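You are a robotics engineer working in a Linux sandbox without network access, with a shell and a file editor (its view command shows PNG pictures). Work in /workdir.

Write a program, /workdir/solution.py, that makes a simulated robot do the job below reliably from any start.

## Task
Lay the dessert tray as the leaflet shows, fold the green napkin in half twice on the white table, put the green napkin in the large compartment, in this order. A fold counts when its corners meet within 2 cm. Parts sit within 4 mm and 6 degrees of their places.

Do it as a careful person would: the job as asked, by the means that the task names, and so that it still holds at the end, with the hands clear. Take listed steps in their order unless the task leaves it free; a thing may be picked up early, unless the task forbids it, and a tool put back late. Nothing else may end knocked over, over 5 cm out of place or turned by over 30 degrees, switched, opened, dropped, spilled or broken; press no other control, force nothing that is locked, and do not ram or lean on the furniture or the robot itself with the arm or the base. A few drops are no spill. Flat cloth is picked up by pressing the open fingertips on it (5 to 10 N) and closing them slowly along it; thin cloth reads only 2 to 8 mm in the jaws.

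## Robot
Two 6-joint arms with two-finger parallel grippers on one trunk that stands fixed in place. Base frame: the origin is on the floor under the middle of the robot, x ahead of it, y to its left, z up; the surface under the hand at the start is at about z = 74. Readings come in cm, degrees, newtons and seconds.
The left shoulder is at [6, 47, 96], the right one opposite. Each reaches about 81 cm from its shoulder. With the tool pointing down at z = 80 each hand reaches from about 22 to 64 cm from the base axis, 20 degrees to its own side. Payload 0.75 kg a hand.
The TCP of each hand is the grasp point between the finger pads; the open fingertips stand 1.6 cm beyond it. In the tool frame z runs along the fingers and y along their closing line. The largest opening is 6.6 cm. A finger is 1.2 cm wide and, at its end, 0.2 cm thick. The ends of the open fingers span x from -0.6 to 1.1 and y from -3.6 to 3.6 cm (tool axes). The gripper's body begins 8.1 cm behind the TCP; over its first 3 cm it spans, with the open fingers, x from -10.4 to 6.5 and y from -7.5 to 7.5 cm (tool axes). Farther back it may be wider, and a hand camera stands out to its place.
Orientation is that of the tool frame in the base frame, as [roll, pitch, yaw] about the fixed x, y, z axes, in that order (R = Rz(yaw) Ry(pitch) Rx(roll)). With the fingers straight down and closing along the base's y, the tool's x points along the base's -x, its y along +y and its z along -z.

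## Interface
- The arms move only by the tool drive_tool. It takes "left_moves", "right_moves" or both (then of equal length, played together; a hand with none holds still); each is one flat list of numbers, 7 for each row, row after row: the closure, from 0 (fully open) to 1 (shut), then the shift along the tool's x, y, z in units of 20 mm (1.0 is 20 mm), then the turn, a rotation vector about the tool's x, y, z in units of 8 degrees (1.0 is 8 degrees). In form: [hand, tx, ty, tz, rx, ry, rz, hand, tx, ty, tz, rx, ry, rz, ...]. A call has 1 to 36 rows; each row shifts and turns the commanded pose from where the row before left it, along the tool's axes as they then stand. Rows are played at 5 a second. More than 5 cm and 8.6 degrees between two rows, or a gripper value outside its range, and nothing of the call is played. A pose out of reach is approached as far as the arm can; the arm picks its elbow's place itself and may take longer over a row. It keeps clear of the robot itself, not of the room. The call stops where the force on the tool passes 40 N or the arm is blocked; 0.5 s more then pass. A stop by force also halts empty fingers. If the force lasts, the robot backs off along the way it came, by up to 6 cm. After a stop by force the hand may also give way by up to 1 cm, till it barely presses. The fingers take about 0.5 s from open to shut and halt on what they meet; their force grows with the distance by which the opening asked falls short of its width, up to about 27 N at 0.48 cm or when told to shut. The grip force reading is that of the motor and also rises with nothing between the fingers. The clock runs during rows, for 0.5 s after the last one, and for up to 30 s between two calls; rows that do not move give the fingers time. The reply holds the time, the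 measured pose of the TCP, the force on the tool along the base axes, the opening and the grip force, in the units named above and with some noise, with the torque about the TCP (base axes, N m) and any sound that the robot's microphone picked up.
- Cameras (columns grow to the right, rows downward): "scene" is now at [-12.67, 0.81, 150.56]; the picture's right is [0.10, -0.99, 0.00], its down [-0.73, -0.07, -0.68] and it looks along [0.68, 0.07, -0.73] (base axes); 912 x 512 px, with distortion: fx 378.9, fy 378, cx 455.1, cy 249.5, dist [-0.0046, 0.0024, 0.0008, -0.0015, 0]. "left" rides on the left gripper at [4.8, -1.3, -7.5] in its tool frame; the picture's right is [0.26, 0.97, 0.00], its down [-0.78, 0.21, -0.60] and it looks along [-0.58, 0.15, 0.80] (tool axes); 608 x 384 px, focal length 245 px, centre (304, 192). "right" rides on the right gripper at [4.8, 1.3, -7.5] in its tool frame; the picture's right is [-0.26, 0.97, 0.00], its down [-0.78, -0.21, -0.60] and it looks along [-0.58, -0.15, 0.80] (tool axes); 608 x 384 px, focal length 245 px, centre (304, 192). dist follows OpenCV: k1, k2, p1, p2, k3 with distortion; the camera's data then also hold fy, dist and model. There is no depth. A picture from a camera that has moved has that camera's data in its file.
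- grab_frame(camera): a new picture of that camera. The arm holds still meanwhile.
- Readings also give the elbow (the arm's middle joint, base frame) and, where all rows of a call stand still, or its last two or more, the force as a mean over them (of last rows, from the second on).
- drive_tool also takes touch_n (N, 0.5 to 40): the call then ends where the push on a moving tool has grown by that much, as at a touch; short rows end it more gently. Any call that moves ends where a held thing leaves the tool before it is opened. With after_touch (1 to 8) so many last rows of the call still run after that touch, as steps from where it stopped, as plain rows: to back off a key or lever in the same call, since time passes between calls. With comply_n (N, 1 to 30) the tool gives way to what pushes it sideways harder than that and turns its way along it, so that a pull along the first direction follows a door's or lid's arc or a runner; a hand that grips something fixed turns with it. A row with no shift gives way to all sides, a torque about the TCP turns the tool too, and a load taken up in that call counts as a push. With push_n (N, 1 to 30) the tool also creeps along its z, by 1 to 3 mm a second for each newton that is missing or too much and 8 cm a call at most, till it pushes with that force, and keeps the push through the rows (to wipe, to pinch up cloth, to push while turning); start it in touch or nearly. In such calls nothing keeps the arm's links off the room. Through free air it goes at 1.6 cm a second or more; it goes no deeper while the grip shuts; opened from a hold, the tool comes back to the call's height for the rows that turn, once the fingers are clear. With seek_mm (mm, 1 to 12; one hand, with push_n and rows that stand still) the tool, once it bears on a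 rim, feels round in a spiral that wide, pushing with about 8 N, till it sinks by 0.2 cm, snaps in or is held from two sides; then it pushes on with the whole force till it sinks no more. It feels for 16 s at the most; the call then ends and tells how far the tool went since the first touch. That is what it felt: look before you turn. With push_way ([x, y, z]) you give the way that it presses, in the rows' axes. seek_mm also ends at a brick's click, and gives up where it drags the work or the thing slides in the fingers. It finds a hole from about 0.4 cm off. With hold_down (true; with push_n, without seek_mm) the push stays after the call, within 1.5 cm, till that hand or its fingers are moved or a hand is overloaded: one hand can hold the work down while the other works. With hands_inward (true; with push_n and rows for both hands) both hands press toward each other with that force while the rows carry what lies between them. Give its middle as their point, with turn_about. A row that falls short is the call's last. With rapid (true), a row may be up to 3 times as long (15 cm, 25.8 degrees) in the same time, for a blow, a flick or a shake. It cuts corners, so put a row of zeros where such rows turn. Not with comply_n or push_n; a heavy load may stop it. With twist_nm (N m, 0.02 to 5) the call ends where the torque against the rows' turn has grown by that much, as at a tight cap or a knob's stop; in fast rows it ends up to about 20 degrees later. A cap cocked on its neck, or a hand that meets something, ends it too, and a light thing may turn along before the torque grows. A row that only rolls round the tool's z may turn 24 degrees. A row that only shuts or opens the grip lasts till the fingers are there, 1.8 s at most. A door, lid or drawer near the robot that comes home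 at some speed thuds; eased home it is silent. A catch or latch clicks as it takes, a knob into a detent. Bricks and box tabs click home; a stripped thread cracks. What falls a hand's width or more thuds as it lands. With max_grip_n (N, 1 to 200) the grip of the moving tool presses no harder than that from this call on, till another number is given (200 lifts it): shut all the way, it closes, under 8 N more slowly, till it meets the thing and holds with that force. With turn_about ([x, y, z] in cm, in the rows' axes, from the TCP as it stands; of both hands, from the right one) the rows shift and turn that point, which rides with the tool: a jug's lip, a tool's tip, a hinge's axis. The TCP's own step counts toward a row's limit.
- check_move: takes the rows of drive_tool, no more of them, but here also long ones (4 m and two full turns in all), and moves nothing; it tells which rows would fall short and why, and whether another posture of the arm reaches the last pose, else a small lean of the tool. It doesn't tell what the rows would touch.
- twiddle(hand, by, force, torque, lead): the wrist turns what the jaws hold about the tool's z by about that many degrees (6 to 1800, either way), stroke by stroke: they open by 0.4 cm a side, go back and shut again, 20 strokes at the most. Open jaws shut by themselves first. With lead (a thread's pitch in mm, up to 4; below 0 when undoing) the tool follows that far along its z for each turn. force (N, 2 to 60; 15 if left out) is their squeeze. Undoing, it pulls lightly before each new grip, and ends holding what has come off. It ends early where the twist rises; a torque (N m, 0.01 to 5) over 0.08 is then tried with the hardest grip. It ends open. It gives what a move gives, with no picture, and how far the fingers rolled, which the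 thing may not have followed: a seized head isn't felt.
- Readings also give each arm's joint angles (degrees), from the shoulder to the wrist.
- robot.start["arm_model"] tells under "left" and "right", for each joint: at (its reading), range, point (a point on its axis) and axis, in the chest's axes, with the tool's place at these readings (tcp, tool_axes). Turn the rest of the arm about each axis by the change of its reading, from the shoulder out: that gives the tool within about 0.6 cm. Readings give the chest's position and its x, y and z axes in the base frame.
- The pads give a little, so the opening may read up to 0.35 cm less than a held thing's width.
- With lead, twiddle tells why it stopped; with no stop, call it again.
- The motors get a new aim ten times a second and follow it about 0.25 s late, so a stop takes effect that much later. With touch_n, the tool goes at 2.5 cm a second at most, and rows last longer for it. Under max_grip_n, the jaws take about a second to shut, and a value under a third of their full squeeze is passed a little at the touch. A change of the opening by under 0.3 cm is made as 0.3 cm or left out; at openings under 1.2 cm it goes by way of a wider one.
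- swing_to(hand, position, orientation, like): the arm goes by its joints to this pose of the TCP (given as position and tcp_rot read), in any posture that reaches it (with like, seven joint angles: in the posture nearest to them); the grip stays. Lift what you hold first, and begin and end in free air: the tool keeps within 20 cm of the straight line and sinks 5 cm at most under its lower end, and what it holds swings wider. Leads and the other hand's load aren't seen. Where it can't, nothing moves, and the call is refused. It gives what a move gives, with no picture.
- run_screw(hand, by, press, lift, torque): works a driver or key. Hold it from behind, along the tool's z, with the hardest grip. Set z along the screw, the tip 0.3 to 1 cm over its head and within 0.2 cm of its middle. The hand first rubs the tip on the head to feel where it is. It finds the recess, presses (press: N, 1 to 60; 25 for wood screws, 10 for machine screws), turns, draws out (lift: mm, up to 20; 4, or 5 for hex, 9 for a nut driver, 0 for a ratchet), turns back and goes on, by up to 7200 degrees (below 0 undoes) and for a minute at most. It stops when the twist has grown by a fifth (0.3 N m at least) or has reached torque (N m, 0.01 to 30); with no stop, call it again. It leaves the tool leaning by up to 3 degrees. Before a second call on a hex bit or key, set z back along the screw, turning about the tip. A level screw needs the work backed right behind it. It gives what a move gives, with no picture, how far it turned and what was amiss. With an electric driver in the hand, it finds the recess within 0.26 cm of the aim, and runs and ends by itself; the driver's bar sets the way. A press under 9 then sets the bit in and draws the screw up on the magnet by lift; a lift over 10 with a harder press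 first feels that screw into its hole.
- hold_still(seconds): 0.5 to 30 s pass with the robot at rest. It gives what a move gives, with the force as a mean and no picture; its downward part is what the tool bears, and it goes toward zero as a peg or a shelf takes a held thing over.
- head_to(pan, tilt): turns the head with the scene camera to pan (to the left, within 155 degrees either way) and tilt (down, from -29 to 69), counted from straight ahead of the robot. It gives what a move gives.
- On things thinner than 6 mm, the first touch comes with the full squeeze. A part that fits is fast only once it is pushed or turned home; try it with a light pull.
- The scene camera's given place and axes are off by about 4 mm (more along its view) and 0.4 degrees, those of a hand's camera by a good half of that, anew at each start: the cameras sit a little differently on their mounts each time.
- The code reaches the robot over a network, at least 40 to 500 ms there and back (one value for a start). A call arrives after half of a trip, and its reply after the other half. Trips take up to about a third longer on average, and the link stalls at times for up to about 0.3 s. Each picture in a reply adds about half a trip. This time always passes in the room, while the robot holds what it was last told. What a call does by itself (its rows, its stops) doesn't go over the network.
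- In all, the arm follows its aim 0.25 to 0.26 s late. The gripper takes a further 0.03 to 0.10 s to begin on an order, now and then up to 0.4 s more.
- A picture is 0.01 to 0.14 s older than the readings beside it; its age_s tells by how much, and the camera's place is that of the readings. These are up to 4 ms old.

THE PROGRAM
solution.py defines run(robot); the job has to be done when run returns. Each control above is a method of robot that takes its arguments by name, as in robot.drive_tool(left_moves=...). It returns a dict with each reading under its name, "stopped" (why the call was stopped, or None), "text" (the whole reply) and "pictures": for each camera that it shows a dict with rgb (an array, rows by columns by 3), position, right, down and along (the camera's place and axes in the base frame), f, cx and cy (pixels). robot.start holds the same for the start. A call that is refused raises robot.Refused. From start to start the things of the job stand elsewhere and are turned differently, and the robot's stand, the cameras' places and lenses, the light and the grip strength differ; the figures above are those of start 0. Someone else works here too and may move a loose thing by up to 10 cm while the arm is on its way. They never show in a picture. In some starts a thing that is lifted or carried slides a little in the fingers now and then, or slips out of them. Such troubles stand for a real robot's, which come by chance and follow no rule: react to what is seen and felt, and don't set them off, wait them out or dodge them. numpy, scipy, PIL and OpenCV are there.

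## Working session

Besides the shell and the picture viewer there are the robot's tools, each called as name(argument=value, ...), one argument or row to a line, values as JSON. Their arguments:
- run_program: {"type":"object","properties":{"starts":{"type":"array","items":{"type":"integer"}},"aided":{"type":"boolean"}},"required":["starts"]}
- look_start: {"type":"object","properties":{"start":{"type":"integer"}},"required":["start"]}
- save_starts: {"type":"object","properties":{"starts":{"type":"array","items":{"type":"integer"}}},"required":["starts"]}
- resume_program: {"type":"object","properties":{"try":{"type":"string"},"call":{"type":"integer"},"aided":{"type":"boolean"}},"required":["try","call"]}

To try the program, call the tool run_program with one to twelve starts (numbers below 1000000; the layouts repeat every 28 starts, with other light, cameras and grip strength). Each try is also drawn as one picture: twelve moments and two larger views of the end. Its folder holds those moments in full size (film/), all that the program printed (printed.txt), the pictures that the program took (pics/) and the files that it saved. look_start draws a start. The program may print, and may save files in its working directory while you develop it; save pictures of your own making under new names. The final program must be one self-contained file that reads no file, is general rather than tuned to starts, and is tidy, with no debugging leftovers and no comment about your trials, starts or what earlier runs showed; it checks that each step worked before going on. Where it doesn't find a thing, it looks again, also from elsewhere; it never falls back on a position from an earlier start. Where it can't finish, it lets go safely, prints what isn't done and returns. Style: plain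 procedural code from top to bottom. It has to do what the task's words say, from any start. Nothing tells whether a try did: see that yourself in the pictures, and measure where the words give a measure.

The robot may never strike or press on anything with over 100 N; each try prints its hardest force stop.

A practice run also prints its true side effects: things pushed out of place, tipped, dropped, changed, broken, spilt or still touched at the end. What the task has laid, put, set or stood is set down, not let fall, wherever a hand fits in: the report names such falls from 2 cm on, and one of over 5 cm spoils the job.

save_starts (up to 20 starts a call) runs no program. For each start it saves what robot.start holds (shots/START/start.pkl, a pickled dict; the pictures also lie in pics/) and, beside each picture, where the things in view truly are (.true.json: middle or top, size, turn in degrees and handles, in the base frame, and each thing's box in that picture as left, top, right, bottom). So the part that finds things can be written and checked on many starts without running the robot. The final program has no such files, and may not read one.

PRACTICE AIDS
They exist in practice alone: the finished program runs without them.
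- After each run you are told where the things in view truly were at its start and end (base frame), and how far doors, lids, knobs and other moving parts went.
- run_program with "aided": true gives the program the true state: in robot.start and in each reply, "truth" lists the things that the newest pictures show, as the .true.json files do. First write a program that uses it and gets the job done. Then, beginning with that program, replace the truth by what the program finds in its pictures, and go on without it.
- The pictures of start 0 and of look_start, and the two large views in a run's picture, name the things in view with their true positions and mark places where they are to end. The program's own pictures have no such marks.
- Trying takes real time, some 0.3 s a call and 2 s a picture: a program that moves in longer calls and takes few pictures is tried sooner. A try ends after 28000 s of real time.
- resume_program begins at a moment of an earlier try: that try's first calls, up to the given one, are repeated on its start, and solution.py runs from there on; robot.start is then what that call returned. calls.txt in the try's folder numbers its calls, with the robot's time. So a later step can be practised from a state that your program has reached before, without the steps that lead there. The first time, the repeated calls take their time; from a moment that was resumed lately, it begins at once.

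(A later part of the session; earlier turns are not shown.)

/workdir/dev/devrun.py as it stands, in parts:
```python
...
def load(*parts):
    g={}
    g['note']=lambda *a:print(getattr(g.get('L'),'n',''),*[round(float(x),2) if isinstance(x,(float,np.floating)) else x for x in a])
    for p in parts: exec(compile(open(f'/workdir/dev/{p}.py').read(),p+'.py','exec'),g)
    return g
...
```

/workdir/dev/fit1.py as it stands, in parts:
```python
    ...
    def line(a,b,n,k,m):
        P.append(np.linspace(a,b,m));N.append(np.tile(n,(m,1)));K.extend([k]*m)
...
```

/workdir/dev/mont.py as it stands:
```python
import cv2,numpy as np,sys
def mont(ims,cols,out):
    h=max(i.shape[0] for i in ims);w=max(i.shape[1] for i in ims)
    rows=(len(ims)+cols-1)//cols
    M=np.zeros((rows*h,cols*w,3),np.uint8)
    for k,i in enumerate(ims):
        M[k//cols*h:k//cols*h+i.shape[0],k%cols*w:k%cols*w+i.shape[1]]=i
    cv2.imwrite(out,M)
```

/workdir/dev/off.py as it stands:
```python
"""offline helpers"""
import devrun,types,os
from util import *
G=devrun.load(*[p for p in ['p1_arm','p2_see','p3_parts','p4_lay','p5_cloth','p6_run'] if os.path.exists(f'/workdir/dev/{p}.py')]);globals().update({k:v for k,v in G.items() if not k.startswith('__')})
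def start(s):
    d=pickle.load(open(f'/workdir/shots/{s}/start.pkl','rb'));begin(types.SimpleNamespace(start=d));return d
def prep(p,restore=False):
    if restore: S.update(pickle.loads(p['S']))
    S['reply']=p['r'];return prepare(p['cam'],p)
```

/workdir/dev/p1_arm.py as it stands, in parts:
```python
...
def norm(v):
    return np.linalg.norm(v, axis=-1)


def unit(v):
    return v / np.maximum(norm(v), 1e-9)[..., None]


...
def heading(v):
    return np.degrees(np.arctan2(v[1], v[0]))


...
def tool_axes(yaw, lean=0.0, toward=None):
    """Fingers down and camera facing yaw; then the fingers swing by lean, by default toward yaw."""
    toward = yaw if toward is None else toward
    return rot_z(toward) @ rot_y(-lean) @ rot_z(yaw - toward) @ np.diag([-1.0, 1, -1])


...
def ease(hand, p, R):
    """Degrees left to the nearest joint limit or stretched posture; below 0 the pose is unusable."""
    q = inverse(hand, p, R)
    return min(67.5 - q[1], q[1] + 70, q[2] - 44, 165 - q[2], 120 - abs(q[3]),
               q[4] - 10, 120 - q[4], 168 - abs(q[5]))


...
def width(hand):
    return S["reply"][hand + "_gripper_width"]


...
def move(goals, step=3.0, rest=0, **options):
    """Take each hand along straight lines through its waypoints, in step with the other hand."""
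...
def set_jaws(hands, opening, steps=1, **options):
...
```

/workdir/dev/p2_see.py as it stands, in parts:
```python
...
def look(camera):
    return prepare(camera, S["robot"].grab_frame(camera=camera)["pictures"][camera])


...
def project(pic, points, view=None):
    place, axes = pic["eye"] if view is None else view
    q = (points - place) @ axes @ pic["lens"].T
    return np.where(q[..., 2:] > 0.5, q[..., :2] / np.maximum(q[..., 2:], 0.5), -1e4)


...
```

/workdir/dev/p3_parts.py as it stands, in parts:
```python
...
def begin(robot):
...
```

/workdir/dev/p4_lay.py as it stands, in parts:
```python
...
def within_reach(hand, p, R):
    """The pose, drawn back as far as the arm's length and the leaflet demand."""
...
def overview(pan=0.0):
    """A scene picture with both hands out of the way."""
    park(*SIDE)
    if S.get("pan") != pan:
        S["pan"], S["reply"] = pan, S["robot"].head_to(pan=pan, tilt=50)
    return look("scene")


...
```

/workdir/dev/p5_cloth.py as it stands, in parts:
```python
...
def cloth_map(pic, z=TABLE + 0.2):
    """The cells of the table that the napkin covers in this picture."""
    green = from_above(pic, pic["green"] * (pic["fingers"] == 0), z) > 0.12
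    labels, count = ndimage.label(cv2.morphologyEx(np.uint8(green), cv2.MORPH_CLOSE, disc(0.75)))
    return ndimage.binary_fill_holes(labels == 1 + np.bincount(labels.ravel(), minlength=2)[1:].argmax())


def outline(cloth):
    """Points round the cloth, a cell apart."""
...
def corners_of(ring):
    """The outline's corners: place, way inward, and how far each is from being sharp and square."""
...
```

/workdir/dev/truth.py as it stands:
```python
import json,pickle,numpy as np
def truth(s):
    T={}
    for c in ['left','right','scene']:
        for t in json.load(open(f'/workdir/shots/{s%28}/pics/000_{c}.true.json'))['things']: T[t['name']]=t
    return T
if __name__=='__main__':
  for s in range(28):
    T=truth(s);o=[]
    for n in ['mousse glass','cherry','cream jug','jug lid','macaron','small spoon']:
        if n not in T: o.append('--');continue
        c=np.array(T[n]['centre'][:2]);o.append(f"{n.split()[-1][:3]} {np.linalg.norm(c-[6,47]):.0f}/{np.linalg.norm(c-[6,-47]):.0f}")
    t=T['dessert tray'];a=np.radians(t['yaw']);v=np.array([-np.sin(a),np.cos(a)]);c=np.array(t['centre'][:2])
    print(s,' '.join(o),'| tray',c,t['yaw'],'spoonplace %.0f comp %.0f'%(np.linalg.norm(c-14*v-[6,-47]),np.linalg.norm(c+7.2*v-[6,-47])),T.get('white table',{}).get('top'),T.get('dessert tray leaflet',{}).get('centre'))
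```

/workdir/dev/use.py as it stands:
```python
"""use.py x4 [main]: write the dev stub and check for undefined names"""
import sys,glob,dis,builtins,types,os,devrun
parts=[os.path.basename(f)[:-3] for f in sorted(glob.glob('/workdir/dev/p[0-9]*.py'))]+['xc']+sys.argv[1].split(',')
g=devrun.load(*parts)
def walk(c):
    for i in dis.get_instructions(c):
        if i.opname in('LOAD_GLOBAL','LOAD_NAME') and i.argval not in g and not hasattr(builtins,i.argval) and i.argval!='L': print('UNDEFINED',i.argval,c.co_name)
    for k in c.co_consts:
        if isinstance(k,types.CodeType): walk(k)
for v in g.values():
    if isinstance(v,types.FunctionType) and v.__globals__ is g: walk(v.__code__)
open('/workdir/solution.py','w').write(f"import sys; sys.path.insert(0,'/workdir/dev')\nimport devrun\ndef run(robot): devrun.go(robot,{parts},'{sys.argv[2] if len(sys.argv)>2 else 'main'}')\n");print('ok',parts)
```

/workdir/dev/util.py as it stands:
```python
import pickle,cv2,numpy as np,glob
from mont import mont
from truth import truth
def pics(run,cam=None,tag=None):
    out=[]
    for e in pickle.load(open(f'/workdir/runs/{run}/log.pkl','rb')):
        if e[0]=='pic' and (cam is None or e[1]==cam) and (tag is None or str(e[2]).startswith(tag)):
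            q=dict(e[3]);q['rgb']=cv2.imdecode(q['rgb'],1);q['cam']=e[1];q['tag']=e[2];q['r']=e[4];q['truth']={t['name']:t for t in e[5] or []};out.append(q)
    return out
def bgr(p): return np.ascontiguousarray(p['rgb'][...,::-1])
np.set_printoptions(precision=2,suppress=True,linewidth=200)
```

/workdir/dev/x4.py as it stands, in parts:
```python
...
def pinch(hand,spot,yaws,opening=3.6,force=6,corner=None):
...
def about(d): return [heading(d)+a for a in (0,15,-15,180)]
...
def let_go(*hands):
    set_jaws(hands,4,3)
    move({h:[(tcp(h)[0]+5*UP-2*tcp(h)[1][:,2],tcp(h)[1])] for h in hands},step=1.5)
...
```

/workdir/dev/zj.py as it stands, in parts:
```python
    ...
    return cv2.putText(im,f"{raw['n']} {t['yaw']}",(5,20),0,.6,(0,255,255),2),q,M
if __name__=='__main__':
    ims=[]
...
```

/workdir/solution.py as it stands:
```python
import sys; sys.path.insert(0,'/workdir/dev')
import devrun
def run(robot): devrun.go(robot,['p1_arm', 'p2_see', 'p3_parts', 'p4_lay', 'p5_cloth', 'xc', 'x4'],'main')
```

```bash
cd /workdir/dev; cat > x5.py <<'E'
def trail2(y=58):
    e=S['edge'];R=tool_axes(-60,60)
    move({'left':[(at(tcp('left')[0],92),tcp('left')[1])]},step=4.5)
    move({'left':way('left',np.array([e+17,y-38,118.]),R)},rest=2,step=4.5)
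    move({'left':[(np.array([e+17,y-39,114.]),R),(np.array([e+17,y-22,97.]),tool_axes(-70,45)),(np.array([e+17,y-3,78.]),tool_axes(-90,20)),(np.array([e+17,y,76.5]),tool_axes(-90,10))]},step=3,rest=1)
    note('kept',width('left'))
def main(robot):
    begin(robot);S.update(pickle.load(open(f'/workdir/dev/cal/{START}.pkl','rb')));rng=np.random.default_rng(START);hand='left'
    for k in range(3):
        ring=outline(cloth_map(overview()));cen=ring.mean(0);tip=ring[np.argmax((ring-cen)@unit(np.array([-.3,1])))];d=unit(cen-tip)
        if pinch('left',tip+(3+k)*d,about(d),4.5): break
    ok=True
    while time.time()-L.t0<800:
        if ok:
            trail2();L.tag='trail';pic=look('scene');L.tag=''
            c=max(corners_of(outline(cloth_map(pic))),key=lambda c:norm(c['place']-tcp('left')[0][:2]));let_go('left')
        opening,depth,rows=rng.choice([2.4,3.6,5]),rng.choice([.4,.9,1.5]),rng.choice([1,3,8]);rows=min(rows,int(opening/.35))
        for k in range(30):
            lean,flip=rng.choice([0,0,-20,20,40,-40]),rng.choice([0,180]);R=tool_axes(heading(c['inward'])+flip,lean)
            p=at(c['place']+(opening/2+1)*c['inward'],TABLE)-R@[0.38+.47*np.sign(lean),0,TIP]
            if ease(hand,p,R)>5: break
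        p0,R0=tcp(hand);S['closure'][hand]=0.0
        move({hand:[within_reach(hand,at(q,max(q[2],82)),Q) for q,Q in [(p0,R0)]+way(hand,p+7*UP,R)]},rest=1,step=4.5)
        L.tag='above';pic=look(hand);L.tag=''
        c=min(corners_of(outline(cloth_map(pic))),key=lambda d:norm(d['place']-c['place']))
        R=tool_axes(heading(c['inward'])+flip,lean)
        p=at(c['place']+(opening/2+1)*c['inward'],TABLE)-R@[0.38+.47*np.sign(lean),0,TIP]
        S['closure'][hand]=1-opening/OPENING
        move({hand:[(p+0.8*UP,R)]},step=1.5,rest=2);f0=S['reply'][hand+'_force'][2]
        move({hand:[(p-depth*UP,R)]},step=0.5,rest=2);f1=S['reply'][hand+'_force'][2];z=tcp(hand)[0]-p
        L.tag='pressed';look(hand);L.tag='';C=np.array(L.truth[NAPKIN]['own_corners']);true=norm(C[:,:2]-c['place']).min()
        set_jaws([hand],0,rows);f2=S['reply'][hand+'_force'][2]
        move({hand:[(tcp(hand)[0]+(3+depth)*UP,R)]},step=1.0,rest=1)
        ok=width(hand)>.03
        note('TRIAL',opening,depth,rows,lean,flip,f1-f0,f2-f0,z[2],true,c['angle'],width(hand))
        if not ok: L.tag='failed';look(hand);L.tag=''
E
python use.py x4,x5
```

```text
ok ['p1_arm', 'p2_see', 'p3_parts', 'p4_lay', 'p5_cloth', 'xc', 'x4', 'x5']
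```

run_program(
  starts=[2,3,10,12,19,23,27,13],
  aided=true,
)

```text
start 2: the program ran to its end; ended at 231 s after 114 calls; force stops 6, the hardest at 44 N; side effects: none; picture: runs/018_start2/film.png
truly, at the start (base frame, cm): dessert tray middle [37.9, -40.8, 75.0], turned 178.0 degrees; mousse glass middle [41.1, -8.3, 77.2], turned -163.0 degrees; cherry middle [44.8, -17.5, 75.0], turned 114.0 degrees; cream jug middle [29.1, -7.7, 76.5], turned 22.0 degrees; jug lid middle [52.5, -11.1, 75.3], turned 150.0 degrees; macaron middle [50.7, -5.0, 75.0], turned -176.0 degrees; small spoon middle [33.5, -17.0, 74.5], turned 0.0 degrees; green napkin middle [50.8, 21.2, 76.4], its own corners [[54.9, 17.9, 74.1], [48.7, 10.7, 74.3], [46.3, 18.0, 78.9], [59.0, 32.8, 74.1]], 22% lying open; white table top [52.5, 0.0, 74.0], turned -90.0 degrees; large compartment top [37.7, -48.0, 74.5], turned 178.0 degrees; dessert tray leaflet middle [74.2, 2.2, 87.3], turned -87.0 degrees
truly, at the end (base frame, cm): dessert tray middle [37.9, -40.8, 75.0], turned 178.0 degrees; mousse glass middle [41.1, -8.3, 77.2], turned -163.0 degrees; cherry middle [44.8, -17.5, 75.0], turned 114.0 degrees; cream jug middle [29.1, -7.7, 76.5], turned 22.0 degrees; jug lid middle [52.5, -11.1, 75.3], turned 150.0 degrees; macaron middle [50.7, -5.0, 75.0], turned -176.0 degrees; small spoon middle [33.5, -17.0, 74.5], turned 0.0 degrees; green napkin middle [40.4, 39.7, 75.2], its own corners [[43.2, 23.4, 74.5], [40.9, 28.4, 75.4], [35.6, 59.6, 74.4], [36.5, 34.2, 74.1]], 35% lying open; white table top [52.5, 0.0, 74.0], turned -90.0 degrees; large compartment top [37.7, -48.0, 74.5], turned 178.0 degrees; dessert tray leaflet middle [74.2, 2.2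, 87.3], turned -87.0 degrees

start 3: the program ran to its end; ended at 228 s after 103 calls; force stops 0; side effects: dt napkin is still touched; picture: runs/018_start3/film.png
truly, at the start (base frame, cm): dessert tray middle [44.5, -46.2, 75.0], turned -172.0 degrees; mousse glass middle [37.2, -13.5, 77.2], turned -76.0 degrees; cherry middle [57.5, 0.5, 75.0], turned -68.0 degrees; cream jug middle [52.5, -15.9, 76.5], turned -86.0 degrees; jug lid middle [45.6, -8.8, 75.3], turned -26.0 degrees; macaron middle [54.4, -5.7, 75.0], turned -67.0 degrees; small spoon middle [35.8, -2.4, 74.5], turned 69.0 degrees; green napkin middle [51.3, 13.0, 76.2], its own corners [[56.7, 10.4, 74.1], [50.6, 3.6, 74.6], [45.9, 7.7, 76.0], [56.3, 22.3, 74.1]], 21% lying open; white table top [57.5, -5.0, 74.0], turned -90.0 degrees; large compartment top [45.5, -53.4, 74.5], turned -172.0 degrees
truly, at the end (base frame, cm): dessert tray middle [44.5, -46.2, 75.0], turned -172.0 degrees; mousse glass middle [37.2, -13.5, 77.2], turned -76.0 degrees; cherry middle [57.5, 0.5, 75.0], turned -68.0 degrees; cream jug middle [52.5, -15.9, 76.5], turned -86.0 degrees; jug lid middle [45.6, -8.8, 75.3], turned -26.0 degrees; macaron middle [54.4, -5.7, 75.0], turned -67.0 degrees; small spoon middle [35.8, -2.4, 74.5], turned 69.0 degrees; green napkin middle [42.1, 39.6, 75.5], its own corners [[43.3, 34.0, 74.1], [42.4, 59.0, 74.1], [36.7, 42.0, 74.1], [35.7, 23.0, 74.7]], 32% lying open; white table top [57.5, -5.0, 74.0], turned -90.0 degrees; large compartment top [45.5, -53.4, 74.5], turned -172.0 degrees

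start 10: the program ran to its end; ended at 197 s after 93 calls; force stops 2, the hardest at 40 N; side effects: none; picture: runs/018_start10/film.png
truly, at the start (base frame, cm): dessert tray middle [57.2, -34.3, 75.0], turned -89.0 degrees; mousse glass middle [56.5, 5.0, 77.2], turned 41.0 degrees; cherry middle [50.6, -16.0, 75.0], turned -168.0 degrees; cream jug middle [48.7, -9.0, 76.5], turned -104.0 degrees; jug lid middle [44.6, 1.2, 75.3], turned -7.0 degrees; macaron middle [63.4, -6.7, 75.0], turned 66.0 degrees; small spoon middle [38.6, 8.5, 74.5], turned -178.0 degrees; green napkin middle [52.2, 31.4, 76.4], its own corners [[56.9, 28.7, 74.1], [53.4, 22.1, 75.4], [47.7, 31.3, 74.1], [56.6, 42.6, 74.1]], 20% lying open; white table top [57.5, 10.0, 74.0], turned -90.0 degrees; large compartment top [64.4, -34.2, 74.5], turned -89.0 degrees
truly, at the end (base frame, cm): dessert tray middle [57.2, -34.3, 75.0], turned -89.0 degrees; mousse glass middle [56.5, 5.0, 77.2], turned 41.0 degrees; cherry middle [50.6, -16.0, 75.0], turned -168.0 degrees; cream jug middle [48.7, -9.0, 76.5], turned -104.0 degrees; jug lid middle [44.6, 1.2, 75.3], turned -7.0 degrees; macaron middle [63.4, -6.7, 75.0], turned 66.0 degrees; small spoon middle [38.6, 8.5, 74.5], turned -178.0 degrees; green napkin middle [40.1, 42.0, 75.0], its own corners [[47.1, 35.5, 74.1], [32.3, 24.3, 74.1], [43.5, 35.4, 74.3], [43.5, 57.7, 77.7]], 36% lying open; white table top [57.5, 10.0, 74.0], turned -90.0 degrees; large compartment top [64.4, -34.2, 74.5], turned -89.0 degrees; dessert tray leaflet middle [77.0, 19.5, 87.3], turned -90.0 degrees

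start 12: the program ran to its end; ended at 225 s after 95 calls; force stops 0; side effects: dt napkin is still touched; picture: runs/018_start12/film.png
truly, at the start (base frame, cm): dessert tray middle [48.6, -44.9, 75.0], turned 87.0 degrees; mousse glass middle [56.5, -23.8, 77.2], turned 156.0 degrees; cherry middle [41.3, -18.8, 75.0], turned 5.0 degrees; cream jug middle [45.4, -10.5, 76.5], turned -75.0 degrees; jug lid middle [54.6, -11.4, 75.3], turned 97.0 degrees; macaron middle [44.6, 0.7, 75.0], turned 97.0 degrees; small spoon middle [30.1, -0.8, 74.5], turned 48.0 degrees; green napkin middle [47.4, 19.9, 76.3], its own corners [[51.2, 16.8, 74.1], [44.4, 11.3, 74.3], [41.4, 16.1, 74.1], [56.3, 30.2, 74.1]], 22% lying open; white table top [52.5, 0.0, 74.0], turned -90.0 degrees; large compartment top [41.4, -44.5, 74.5], turned 87.0 degrees; dessert tray leaflet middle [75.0, 1.5, 87.3], turned -90.0 degrees
truly, at the end (base frame, cm): dessert tray middle [48.6, -44.9, 75.0], turned 87.0 degrees; mousse glass middle [56.5, -23.8, 77.2], turned 156.0 degrees; cherry middle [41.3, -18.8, 75.0], turned 5.0 degrees; cream jug middle [45.4, -10.5, 76.5], turned -75.0 degrees; jug lid middle [54.6, -11.4, 75.3], turned 97.0 degrees; macaron middle [44.6, 0.7, 75.0], turned 97.0 degrees; small spoon middle [30.1, -0.8, 74.5], turned 48.0 degrees; green napkin middle [39.2, 45.3, 75.7], its own corners [[33.7, 38.7, 77.2], [35.6, 60.8, 77.0], [36.0, 43.6, 74.1], [38.5, 31.3, 80.3]], 28% lying open; white table top [52.5, 0.0, 74.0], turned -90.0 degrees; large compartment top [41.4, -44.5, 74.5], turned 87.0 degrees

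start 19: the program ran to its end; ended at 231 s after 111 calls; force stops 1, the hardest at 40 N; side effects: none; picture: runs/018_start19/film.png
truly, at the start (base frame, cm): dessert tray middle [41.5, -35.6, 75.0], turned -178.0 degrees; mousse glass middle [53.6, 4.3, 77.2], turned 6.0 degrees; cherry middle [68.1, -14.9, 75.0], turned 120.0 degrees; cream jug middle [50.0, -7.3, 76.5], turned 169.0 degrees; jug lid middle [38.6, 1.8, 75.3], turned 149.0 degrees; macaron middle [45.0, 4.1, 75.0], turned -95.0 degrees; small spoon middle [33.4, -8.3, 74.5], turned -49.0 degrees; green napkin middle [44.3, 26.5, 76.3], its own corners [[51.0, 24.0, 74.1], [47.3, 16.7, 74.7], [36.5, 23.4, 74.1], [53.4, 37.9, 74.1]], 24% lying open; large compartment top [41.8, -42.8, 74.5], turned -178.0 degrees
truly, at the end (base frame, cm): dessert tray middle [41.5, -35.6, 75.0], turned -178.0 degrees; mousse glass middle [53.6, 4.3, 77.2], turned 6.0 degrees; cherry middle [68.1, -14.9, 75.0], turned 120.0 degrees; cream jug middle [50.0, -7.3, 76.5], turned 169.0 degrees; jug lid middle [38.6, 1.8, 75.3], turned 149.0 degrees; macaron middle [45.0, 4.1, 75.0], turned -95.0 degrees; small spoon middle [33.4, -8.3, 74.5], turned -49.0 degrees; green napkin middle [42.4, 41.7, 75.3], its own corners [[37.3, 35.3, 74.1], [42.4, 62.5, 77.8], [44.8, 34.2, 75.3], [48.0, 29.0, 74.1]], 32% lying open; large compartment top [41.8, -42.8, 74.5], turned -178.0 degrees; dessert tray leaflet middle [76.5, 10.5, 87.3], turned -90.0 degrees

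start 23: the program ran to its end; ended at 198 s after 85 calls; force stops 1, the hardest at 40 N; side effects: none; picture: runs/018_start23/film.png
truly, at the start (base frame, cm): dessert tray middle [58.2, -38.3, 75.0], turned 80.0 degrees; mousse glass middle [36.9, -15.8, 77.2], turned 90.0 degrees; cherry middle [43.6, -9.2, 75.0], turned 107.0 degrees; cream jug middle [54.9, -18.6, 76.5], turned -154.0 degrees; jug lid middle [59.9, -10.6, 75.3], turned 75.0 degrees; macaron middle [57.0, -3.2, 75.0], turned 27.0 degrees; small spoon middle [25.1, -19.7, 74.5], turned -113.0 degrees; green napkin middle [51.0, 19.8, 76.0], its own corners [[55.7, 14.7, 74.1], [48.9, 8.7, 75.7], [44.3, 25.9, 77.4], [58.0, 29.0, 74.1]], 19% lying open; white table top [52.5, 0.0, 74.0], turned -90.0 degrees; large compartment top [51.1, -37.1, 74.5], turned 80.0 degrees; dessert tray leaflet middle [74.3, 7.5, 87.3], turned -90.0 degrees
truly, at the end (base frame, cm): dessert tray middle [58.2, -38.3, 75.0], turned 80.0 degrees; mousse glass middle [36.9, -15.8, 77.2], turned 90.0 degrees; cherry middle [43.6, -9.2, 75.0], turned 107.0 degrees; cream jug middle [54.9, -18.6, 76.5], turned -154.0 degrees; jug lid middle [59.9, -10.6, 75.3], turned 75.0 degrees; macaron middle [57.0, -3.2, 75.0], turned 27.0 degrees; small spoon middle [25.1, -19.7, 74.5], turned -113.0 degrees; green napkin middle [42.9, 48.7, 75.2], its own corners [[41.3, 30.2, 74.3], [44.2, 38.7, 74.1], [36.1, 50.2, 74.1], [41.2, 59.9, 74.1]], 29% lying open; white table top [52.5, 0.0, 74.0], turned -90.0 degrees; large compartment top [51.1, -37.1, 74.5], turned 80.0 degrees; dessert tray leaflet middle [74.3, 7.5, 87.3], turned -90.0 degrees

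start 27: the program ran to its end; ended at 252 s after 136 calls; force stops 1, the hardest at 40 N; side effects: none; picture: runs/018_start27/film.png
truly, at the start (base frame, cm): dessert tray middle [48.1, -41.1, 75.0], turned -94.0 degrees; mousse glass middle [32.4, -10.1, 77.2], turned 9.0 degrees; cherry middle [53.5, -1.4, 75.0], turned 46.0 degrees; cream jug middle [45.7, -19.4, 76.5], turned 136.0 degrees; jug lid middle [61.3, -13.3, 75.3], turned -58.0 degrees; macaron middle [59.7, 0.7, 75.0], turned -162.0 degrees; small spoon middle [37.9, 5.8, 74.5], turned 12.0 degrees; green napkin middle [54.4, 22.0, 76.2], its own corners [[60.3, 20.1, 74.1], [53.7, 12.6, 74.4], [49.4, 17.0, 74.2], [60.0, 33.4, 74.1]], 22% lying open; white table top [57.5, 5.0, 74.0], turned -90.0 degrees; large compartment top [55.4, -41.5, 74.5], turned -94.0 degrees
truly, at the end (base frame, cm): dessert tray middle [48.1, -41.1, 75.0], turned -94.0 degrees; mousse glass middle [32.4, -10.1, 77.2], turned 9.0 degrees; cherry middle [53.5, -1.4, 75.0], turned 46.0 degrees; cream jug middle [45.7, -19.4, 76.5], turned 136.0 degrees; jug lid middle [61.3, -13.3, 75.3], turned -58.0 degrees; macaron middle [59.7, 0.7, 75.0], turned -162.0 degrees; small spoon middle [37.9, 5.8, 74.5], turned 12.0 degrees; green napkin middle [45.0, 38.3, 74.8], its own corners [[41.1, 26.7, 74.2], [41.2, 59.4, 74.1], [43.3, 29.0, 74.7], [46.0, 23.3, 74.1]], 42% lying open; white table top [57.5, 5.0, 74.0], turned -90.0 degrees; large compartment top [55.4, -41.5, 74.5], turned -94.0 degrees; dessert tray leaflet middle [79.2, 1.3, 87.3], turned -89.0 degrees

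start 13: the program ran to its end; ended at 219 s after 112 calls; force stops 0; side effects: dt napkin is still touched; picture: runs/018_start13/film.png
truly, at the start (base frame, cm): dessert tray middle [61.4, -30.6, 75.0], turned -91.0 degrees; mousse glass middle [41.7, 4.1, 77.2], turned 146.0 degrees; cherry middle [44.0, -3.8, 75.0], turned -116.0 degrees; cream jug middle [51.9, -4.7, 76.5], turned -53.0 degrees; jug lid middle [50.0, 2.2, 75.3], turned 180.0 degrees; macaron middle [60.2, -2.6, 75.0], turned -1.0 degrees; small spoon middle [35.1, -12.7, 74.5], turned 85.0 degrees; green napkin middle [45.9, 25.6, 76.6], its own corners [[51.9, 21.0, 74.1], [44.6, 14.7, 74.1], [37.7, 24.3, 76.3], [50.0, 39.3, 75.6]], 20% lying open; white table top [57.5, 5.0, 74.0], turned -90.0 degrees; large compartment top [68.7, -30.7, 74.5], turned -91.0 degrees
truly, at the end (base frame, cm): dessert tray middle [61.4, -30.6, 75.0], turned -91.0 degrees; mousse glass middle [41.7, 4.1, 77.2], turned 146.0 degrees; cherry middle [44.0, -3.8, 75.0], turned -116.0 degrees; cream jug middle [51.9, -4.7, 76.5], turned -53.0 degrees; jug lid middle [50.0, 2.2, 75.3], turned 180.0 degrees; macaron middle [60.2, -2.6, 75.0], turned -1.0 degrees; small spoon middle [35.1, -12.7, 74.5], turned 85.0 degrees; green napkin middle [40.8, 42.0, 74.9], its own corners [[41.2, 32.2, 74.2], [41.2, 55.5, 74.3], [44.0, 39.5, 74.1], [42.3, 22.9, 78.5]], 41% lying open; white table top [57.5, 5.0, 74.0], turned -90.0 degrees; large compartment top [68.7, -30.7, 74.5], turned -91.0 degrees; dessert tray leaflet middle [78.2, 8.3, 87.3], turned -95.0 degrees
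```

```bash
cd /workdir/dev; echo "run n | open depth rows lean flip f1 f2 z true angle width"; grep TRIAL ../runs/018*/out.txt | sed 's/.*start//; s/.out.txt:/ /; s/TRIAL//' | sort -k3,3n -k4,4n -k5,5n | awk '{printf "%s:%s %s %s %s %s %s  %.0f %.0f %.2f %.1f %.0f  %s\n",$1,$2,$3,$4,$5,$6,$7,$8,$9,$10,$11,$12,$13}'; grep -h kept ../runs/018*/out.txt | awk '{printf "%s ",$3}'; grep -h STOP ../runs/018*/out.txt | cut -c1-120
```

```text
run n | open depth rows lean flip f1 f2 z true angle width
12:37 2.4 0.4 1 20 0  9 7 0.12 1.9 104  0.0
13:103 2.4 0.4 1 40 0  10 9 0.10 4.5 119  0.0
27:48 2.4 0.4 1 -40 180  8 7 0.22 1.0 84  0.0
10:45 2.4 0.4 3 40 0  12 9 0.22 5.8 105  0.14
23:84 2.4 0.4 3 0 0  11 8 -0.01 0.7 88  0.0
12:58 2.4 0.4 6 0 180  20 20 0.20 0.5 104  0.0
23:58 2.4 0.4 6 40 0  9 6 0.09 1.2 92  0.14
27:114 2.4 0.4 6 -40 0  5 2 0.18 1.0 86  0.0
2:63 2.4 0.9 1 0 180  -4 -6 0.24 2.4 121  0.0
2:71 2.4 0.9 1 0 180  -1 -1 0.22 2.2 126  0.0
23:37 2.4 0.9 1 0 180  13 11 0.05 8.5 108  0.0
27:32 2.4 0.9 1 -20 180  19 18 0.14 1.1 98  0.0
13:74 2.4 0.9 3 -20 180  19 -4 0.07 4.4 126  0.0
2:113 2.4 0.9 3 20 180  15 12 0.15 0.5 87  0.0
27:135 2.4 0.9 3 -40 0  10 9 0.18 1.3 116  0.0
27:56 2.4 0.9 3 0 0  20 18 0.09 1.4 87  0.0
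27:77 2.4 0.9 3 40 180  14 12 0.10 2.9 3  0.17
3:40 2.4 0.9 3 -20 0  16 15 0.16 1.4 49  0.0
12:87 2.4 0.9 6 -20 180  18 16 0.15 1.1 81  0.0
2:92 2.4 0.9 6 -40 180  -12 -8 0.34 2.0 84  0.0
27:90 2.4 0.9 6 -40 0  10 6 0.17 1.4 88  0.0
10:71 2.4 1.5 1 -20 180  31 28 0.20 3.3 88  0.2
12:79 2.4 1.5 1 -20 0  30 28 0.17 1.6 83  0.0
19:47 2.4 1.5 1 -20 0  27 26 0.27 3.5 88  0.19
27:24 2.4 1.5 1 0 180  -5 -4 0.16 1.3 101  0.0
23:24 2.4 1.5 3 20 0  -3 -3 0.10 2.8 92  0.18
10:92 2.4 1.5 6 0 180  -2 -4 0.18 1.0 80  0.0
13:53 2.4 1.5 6 0 180  22 14 0.00 1.4 85  0.0
13:95 2.4 1.5 6 20 0  23 22 0.05 2.0 80  0.0
19:60 2.4 1.5 6 40 0  -2 -4 0.35 8.1 110  0.0
19:81 2.4 1.5 6 -20 180  32 30 0.17 0.7 97  0.0
27:40 2.4 1.5 6 0 180  24 20 0.12 1.4 87  0.0
3:48 2.4 1.5 6 0 0  28 -1 0.10 1.5 84  0.0
12:24 3.6 0.4 8 -40 0  10 9 0.20 0.9 95  0.18
12:45 3.6 0.4 8 40 180  7 7 0.21 2.8 17  0.31
27:106 3.6 0.4 8 -20 180  7 4 0.13 0.7 85  0.0
19:110 3.6 0.9 3 -20 180  13 13 0.22 3.1 110  0.0
19:34 3.6 0.9 3 -40 0  10 8 0.10 0.8 76  0.22
19:89 3.6 0.9 3 -40 180  22 19 0.24 0.9 85  0.0
3:69 3.6 0.9 3 0 180  14 15 0.11 3.7 89  0.22
3:56 3.6 0.9 8 20 0  15 13 0.14 0.9 83  0.19
3:95 3.6 0.9 8 -40 0  15 15 0.18 0.4 112  0.03
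19:68 3.6 1.5 1 -20 180  24 21 0.29 8.5 113  0.19
23:45 3.6 1.5 3 0 0  23 20 0.07 9.8 104  0.14
10:84 3.6 1.5 8 -40 180  -1 -1 0.29 0.5 87  0.02
2:79 3.6 1.5 8 -40 0  -0 -2 0.33 1.9 119  0.09
12:95 5.0 0.4 1 20 0  15 14 0.13 1.6 101  0.18
2:24 5.0 0.4 1 0 0  15 16 0.17 0.3 113  0.22
27:122 5.0 0.4 1 -40 0  6 3 0.19 1.3 87  0.23
3:103 5.0 0.4 1 -40 180  10 6 0.17 0.7 85  0.19
3:24 5.0 0.4 1 0 0  16 12 0.12 0.8 98  0.0
10:58 5.0 0.4 3 20 180  10 5 0.20 0.7 71  0.23
12:66 5.0 0.4 3 20 0  20 0 0.20 5.4 125  0.2
13:61 5.0 0.4 3 40 180  6 4 0.08 1.1 84  0.21
27:64 5.0 0.4 8 0 0  9 6 0.14 1.3 80  0.17
10:32 5.0 0.9 1 40 180  15 12 0.19 1.3 97  0.17
2:37 5.0 0.9 1 -20 180  18 15 0.17 0.5 94  0.19
13:111 5.0 0.9 3 -20 180  19 15 0.09 1.3 84  0.02
2:100 5.0 0.9 3 0 0  -1 -2 0.23 2.0 96  0.19
13:82 5.0 0.9 8 20 180  16 12 0.07 3.9 114  0.18
19:97 5.0 0.9 8 -20 180  28 -4 0.19 0.9 81  0.19
23:71 5.0 0.9 8 -20 0  21 -2 0.09 0.9 126  0.25
27:98 5.0 0.9 8 0 180  11 9 0.12 1.6 82  0.0
10:24 5.0 1.5 1 0 180  29 20 0.18 2.0 96  0.0
13:32 5.0 1.5 1 0 0  22 16 0.11 3.3 91  0.16
13:45 5.0 1.5 3 20 180  22 20 0.06 2.2 94  0.0
3:32 5.0 1.5 3 0 0  28 24 0.14 1.7 72  0.0
13:24 5.0 1.5 8 -40 0  19 19 0.17 3.3 97  0.0
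2:50 5.0 1.5 8 0 180  -4 -2 0.30 5.4 120  0.43
3:82 5.0 1.5 8 0 0  29 24 0.13 1.0 98  0.16
0.26 0.17 0.14 0.23 0.2 0.26 0.18 0.31 0.2 0.16 0.16 0.21 0.18 0.19 0.22 0.19 0.19 0.18 0.25 0.25 0.19 0.4 0.09 0.19 0.18 0.18 0.14 0.11 0.25 0.86 0.17 0.17 0.23 0.27 0.19 0.22 0.16   STOP 81 main>move>follow>drive stopped in row 7 (left hand): the force on the tool passed its limit at 40 N (the readi
  STOP 89 main>move>follow>drive stopped in row 7 (left hand): the force on the tool passed its limit at 40 N (the readi
  STOP 37 main>move>follow>drive stopped in row 5 (left hand): the held thing left the tool; the commanded pose is now t
  STOP 58 main>move>follow>drive stopped in row 5 (left hand): the held thing left the tool; the commanded pose is now t
  STOP 65 go>main>set_jaws>drive stopped in row 2 (left hand): the held thing left the tool; the commanded pose is now t
  STOP 9 main>pinch>set_jaws>drive stopped in row 4 (left hand): the held thing left the tool; the commanded pose is now
  STOP 24 main>move>follow>drive stopped in row 5 (left hand): the held thing left the tool; the commanded pose is now t
  STOP 45 main>move>follow>drive stopped in row 4 (left hand): the held thing left the tool; the commanded pose is now t
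  STOP 73 go>main>set_jaws>drive stopped in row 2 (left hand): the held thing left the tool; the commanded pose is now t
  STOP 95 main>move>follow>drive stopped in row 4 (left hand): the held thing left the tool; the commanded pose is now t
  STOP 57 main>move>follow>drive stopped in row 7 (left hand): the force on the tool passed its limit at 40 N (the readi
  STOP 81 main>move>follow>drive stopped in row 4 (left hand): the held thing left the tool; the commanded pose is now t
  STOP 89 main>move>follow>drive stopped in row 5 (left hand): the held thing left the tool; the commanded pose is now t
  STOP 96 go>main>set_jaws>drive stopped in row 1 (left hand): the held thing left the tool; the commanded pose is now t
  STOP 110 main>move>follow>drive stopped in row 4 (left hand): the held thing left the tool; the commanded pose is now 
  STOP 47 main>move>follow>drive stopped in row 6 (left hand): the force on the tool passed its limit at 42 N (the readi
  STOP 60 main>move>follow>drive stopped in row 6 (left hand): the force on the tool passed its limit at 40 N (the readi
  STOP 68 main>move>follow>drive stopped in row 5 (left hand): the force on the tool passed its limit at 44 N (the readi
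  STOP 71 main>move>follow>drive stopped in row 4 (left hand): the held thing left the tool; the commanded pose is now t
  STOP 76 main>move>follow>drive stopped in row 6 (left hand): the force on the tool passed its limit at 41 N (the readi
  STOP 79 main>move>follow>drive stopped in row 5 (left hand): the held thing left the tool; the commanded pose is now t
  STOP 89 main>move>follow>drive stopped in row 6 (left hand): the force on the tool passed its limit at 40 N (the readi
  STOP 97 main>move>follow>drive stopped in row 6 (left hand): the force on the tool passed its limit at 40 N (the readi
  STOP 21 main>move>follow>drive stopped in row 7 (left hand): the force on the tool passed its limit at 40 N (the readi
  STOP 37 main>move>follow>drive stopped in row 4 (left hand): the held thing left the tool; the commanded pose is now t
  STOP 70 go>main>set_jaws>drive stopped in row 3 (left hand): the held thing left the tool; the commanded pose is now t
  STOP 21 main>move>follow>drive stopped in row 7 (left hand): the force on the tool passed its limit at 40 N (the readi
  STOP 56 main>move>follow>drive stopped in row 4 (left hand): the held thing left the tool; the commanded pose is now t
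  STOP 32 main>move>follow>drive stopped in row 5 (left hand): the held thing left the tool; the commanded pose is now t
  STOP 47 go>main>set_jaws>drive stopped in row 1 (left hand): the held thing left the tool; the commanded pose is now t
  STOP 95 main>move>follow>drive stopped in row 5 (left hand): the held thing left the tool; the commanded pose is now t
```

```bash
cd /workdir/dev; cat > cv.py <<'E'
"""cv.py run n n run n..: pictures with cloth outline, corners, truth"""
from off import *
import sys
def drawc(raw,size=None):
    q=prep(raw,True);im=bgr(raw).copy() if raw['cam']!='scene' else np.uint8(np.clip(q['rgb'][...,::-1]*200,0,255)).copy()
    try:
        ring=outline(cloth_map(q));px=project(q,np.c_[ring,np.full(len(ring),74.2)])
        for p in px: cv2.circle(im,np.int32(p).tolist(),0,(255,0,255),-1)
        for c in corners_of(ring):
            a,b=project(q,np.array([at(c['place'],74.2),at(c['place']+2*c['inward'],74.2)]));cv2.line(im,np.int32(a).tolist(),np.int32(b).tolist(),(0,255,255),1)
    except Exception as e: print(e)
    if NAPKIN in raw['truth']:
      for p in project(q,np.array(raw['truth'][NAPKIN]['own_corners'])): cv2.circle(im,np.int32(p).tolist(),3,(0,0,255),1)
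    if raw['cam']=='scene': im=cv2.resize(im[190:382,250:554],(608,384),interpolation=cv2.INTER_CUBIC)
    return cv2.putText(im,f"{raw['n']} {raw['tag']}",(5,375),0,.6,(0,255,255),2)
if __name__=='__main__':
    ims=[]
    for a in sys.argv[1:]:
        if '_' in a: P={p['n']:p for p in pics(a)};continue
        ims.append(drawc(P[min(k for k in P if k>=int(a))]))
    if len(ims)>9: ims=[cv2.resize(i,(456,288),interpolation=cv2.INTER_AREA) for i in ims]
    mont(ims,4 if len(ims)>9 else 3 if len(ims)!=4 else 2,'a.png')
E
python cv.py 018_start3 19 22 27 30 018_start27 93 96 101 104 018_start10 19 22 018_start13 106 109 40 43 018_start19 84 87
```

```text
(no output)
```

View /workdir/dev/a.png

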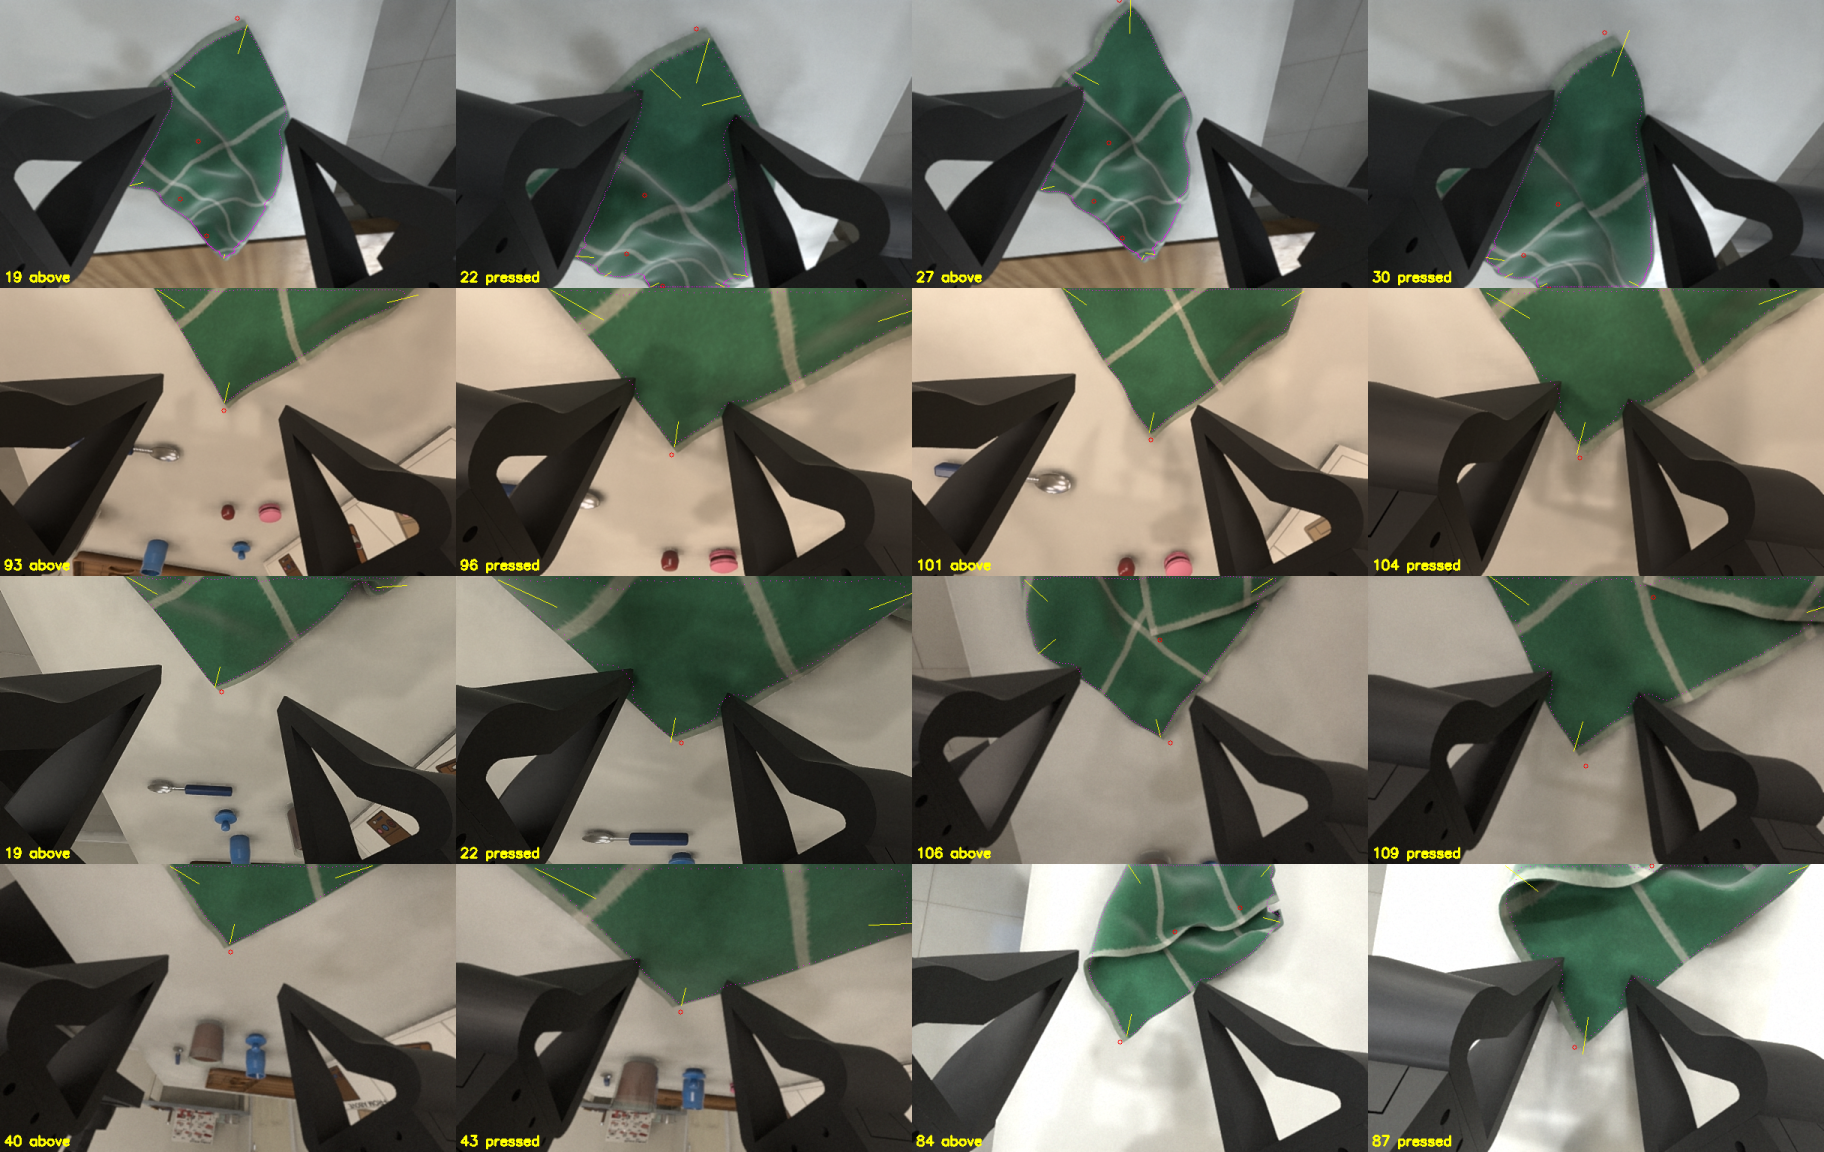

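```bash
cd /workdir/dev; python - <<'E'
from util import *
ims=[]
for s in (2,10,12,23,27):
    for p in pics(f'017_start{s}','scene'):
        if p['tag'] in('slack','taut'): ims.append(cv2.resize(bgr(p)[120:340,230:560],None,fx=1.3,fy=1.3,interpolation=cv2.INTER_CUBIC))
mont(ims,4,'a.png')
E
grep -h -e 'stretch [-24]' -e span ../runs/017_start{10,12,23}/out.txt
```

```text
72 span 28.27
75 stretch -1 -1.01 [ 4.5 -1.8 -1.9] [-7.5 -8.7 -3.7] 0.23 0.17
79 stretch 2 1.94 [ 8.4 -5.4  0.4] [ 5.2  3.9 -3.4] 0.23 0.17
82 stretch 4 4.06 [ 9.7 -4.6  1.9] [-0.7  2.8 -7.2] 0.23 0.17
60 span 29.5
63 stretch -1 -1.14 [10.2 -6.8  2.7] [ -8.6 -10.   -6.3] 1.01 0.15
67 stretch 2 1.9 [11.1 -5.2  2.8] [-2.2 -1.6 -7.5] 1.01 0.15
70 stretch 4 4.03 [ 9.3 -5.2  3.9] [7.  9.8 4.3] 1.01 0.15
47 span 25.69
50 stretch -1 -1.09 [ 9.1 -7.3  4.3] [ 9.5 12.   3.6] 0.22 0.18
54 stretch 2 2.0 [ 8.8 -6.4  3.5] [10.6 11.9  3.8] 0.22 0.18
57 stretch 4 3.8 [ 9.5 -7.1  3.5] [1.4 1.5 6. ] 0.22 0.18
```

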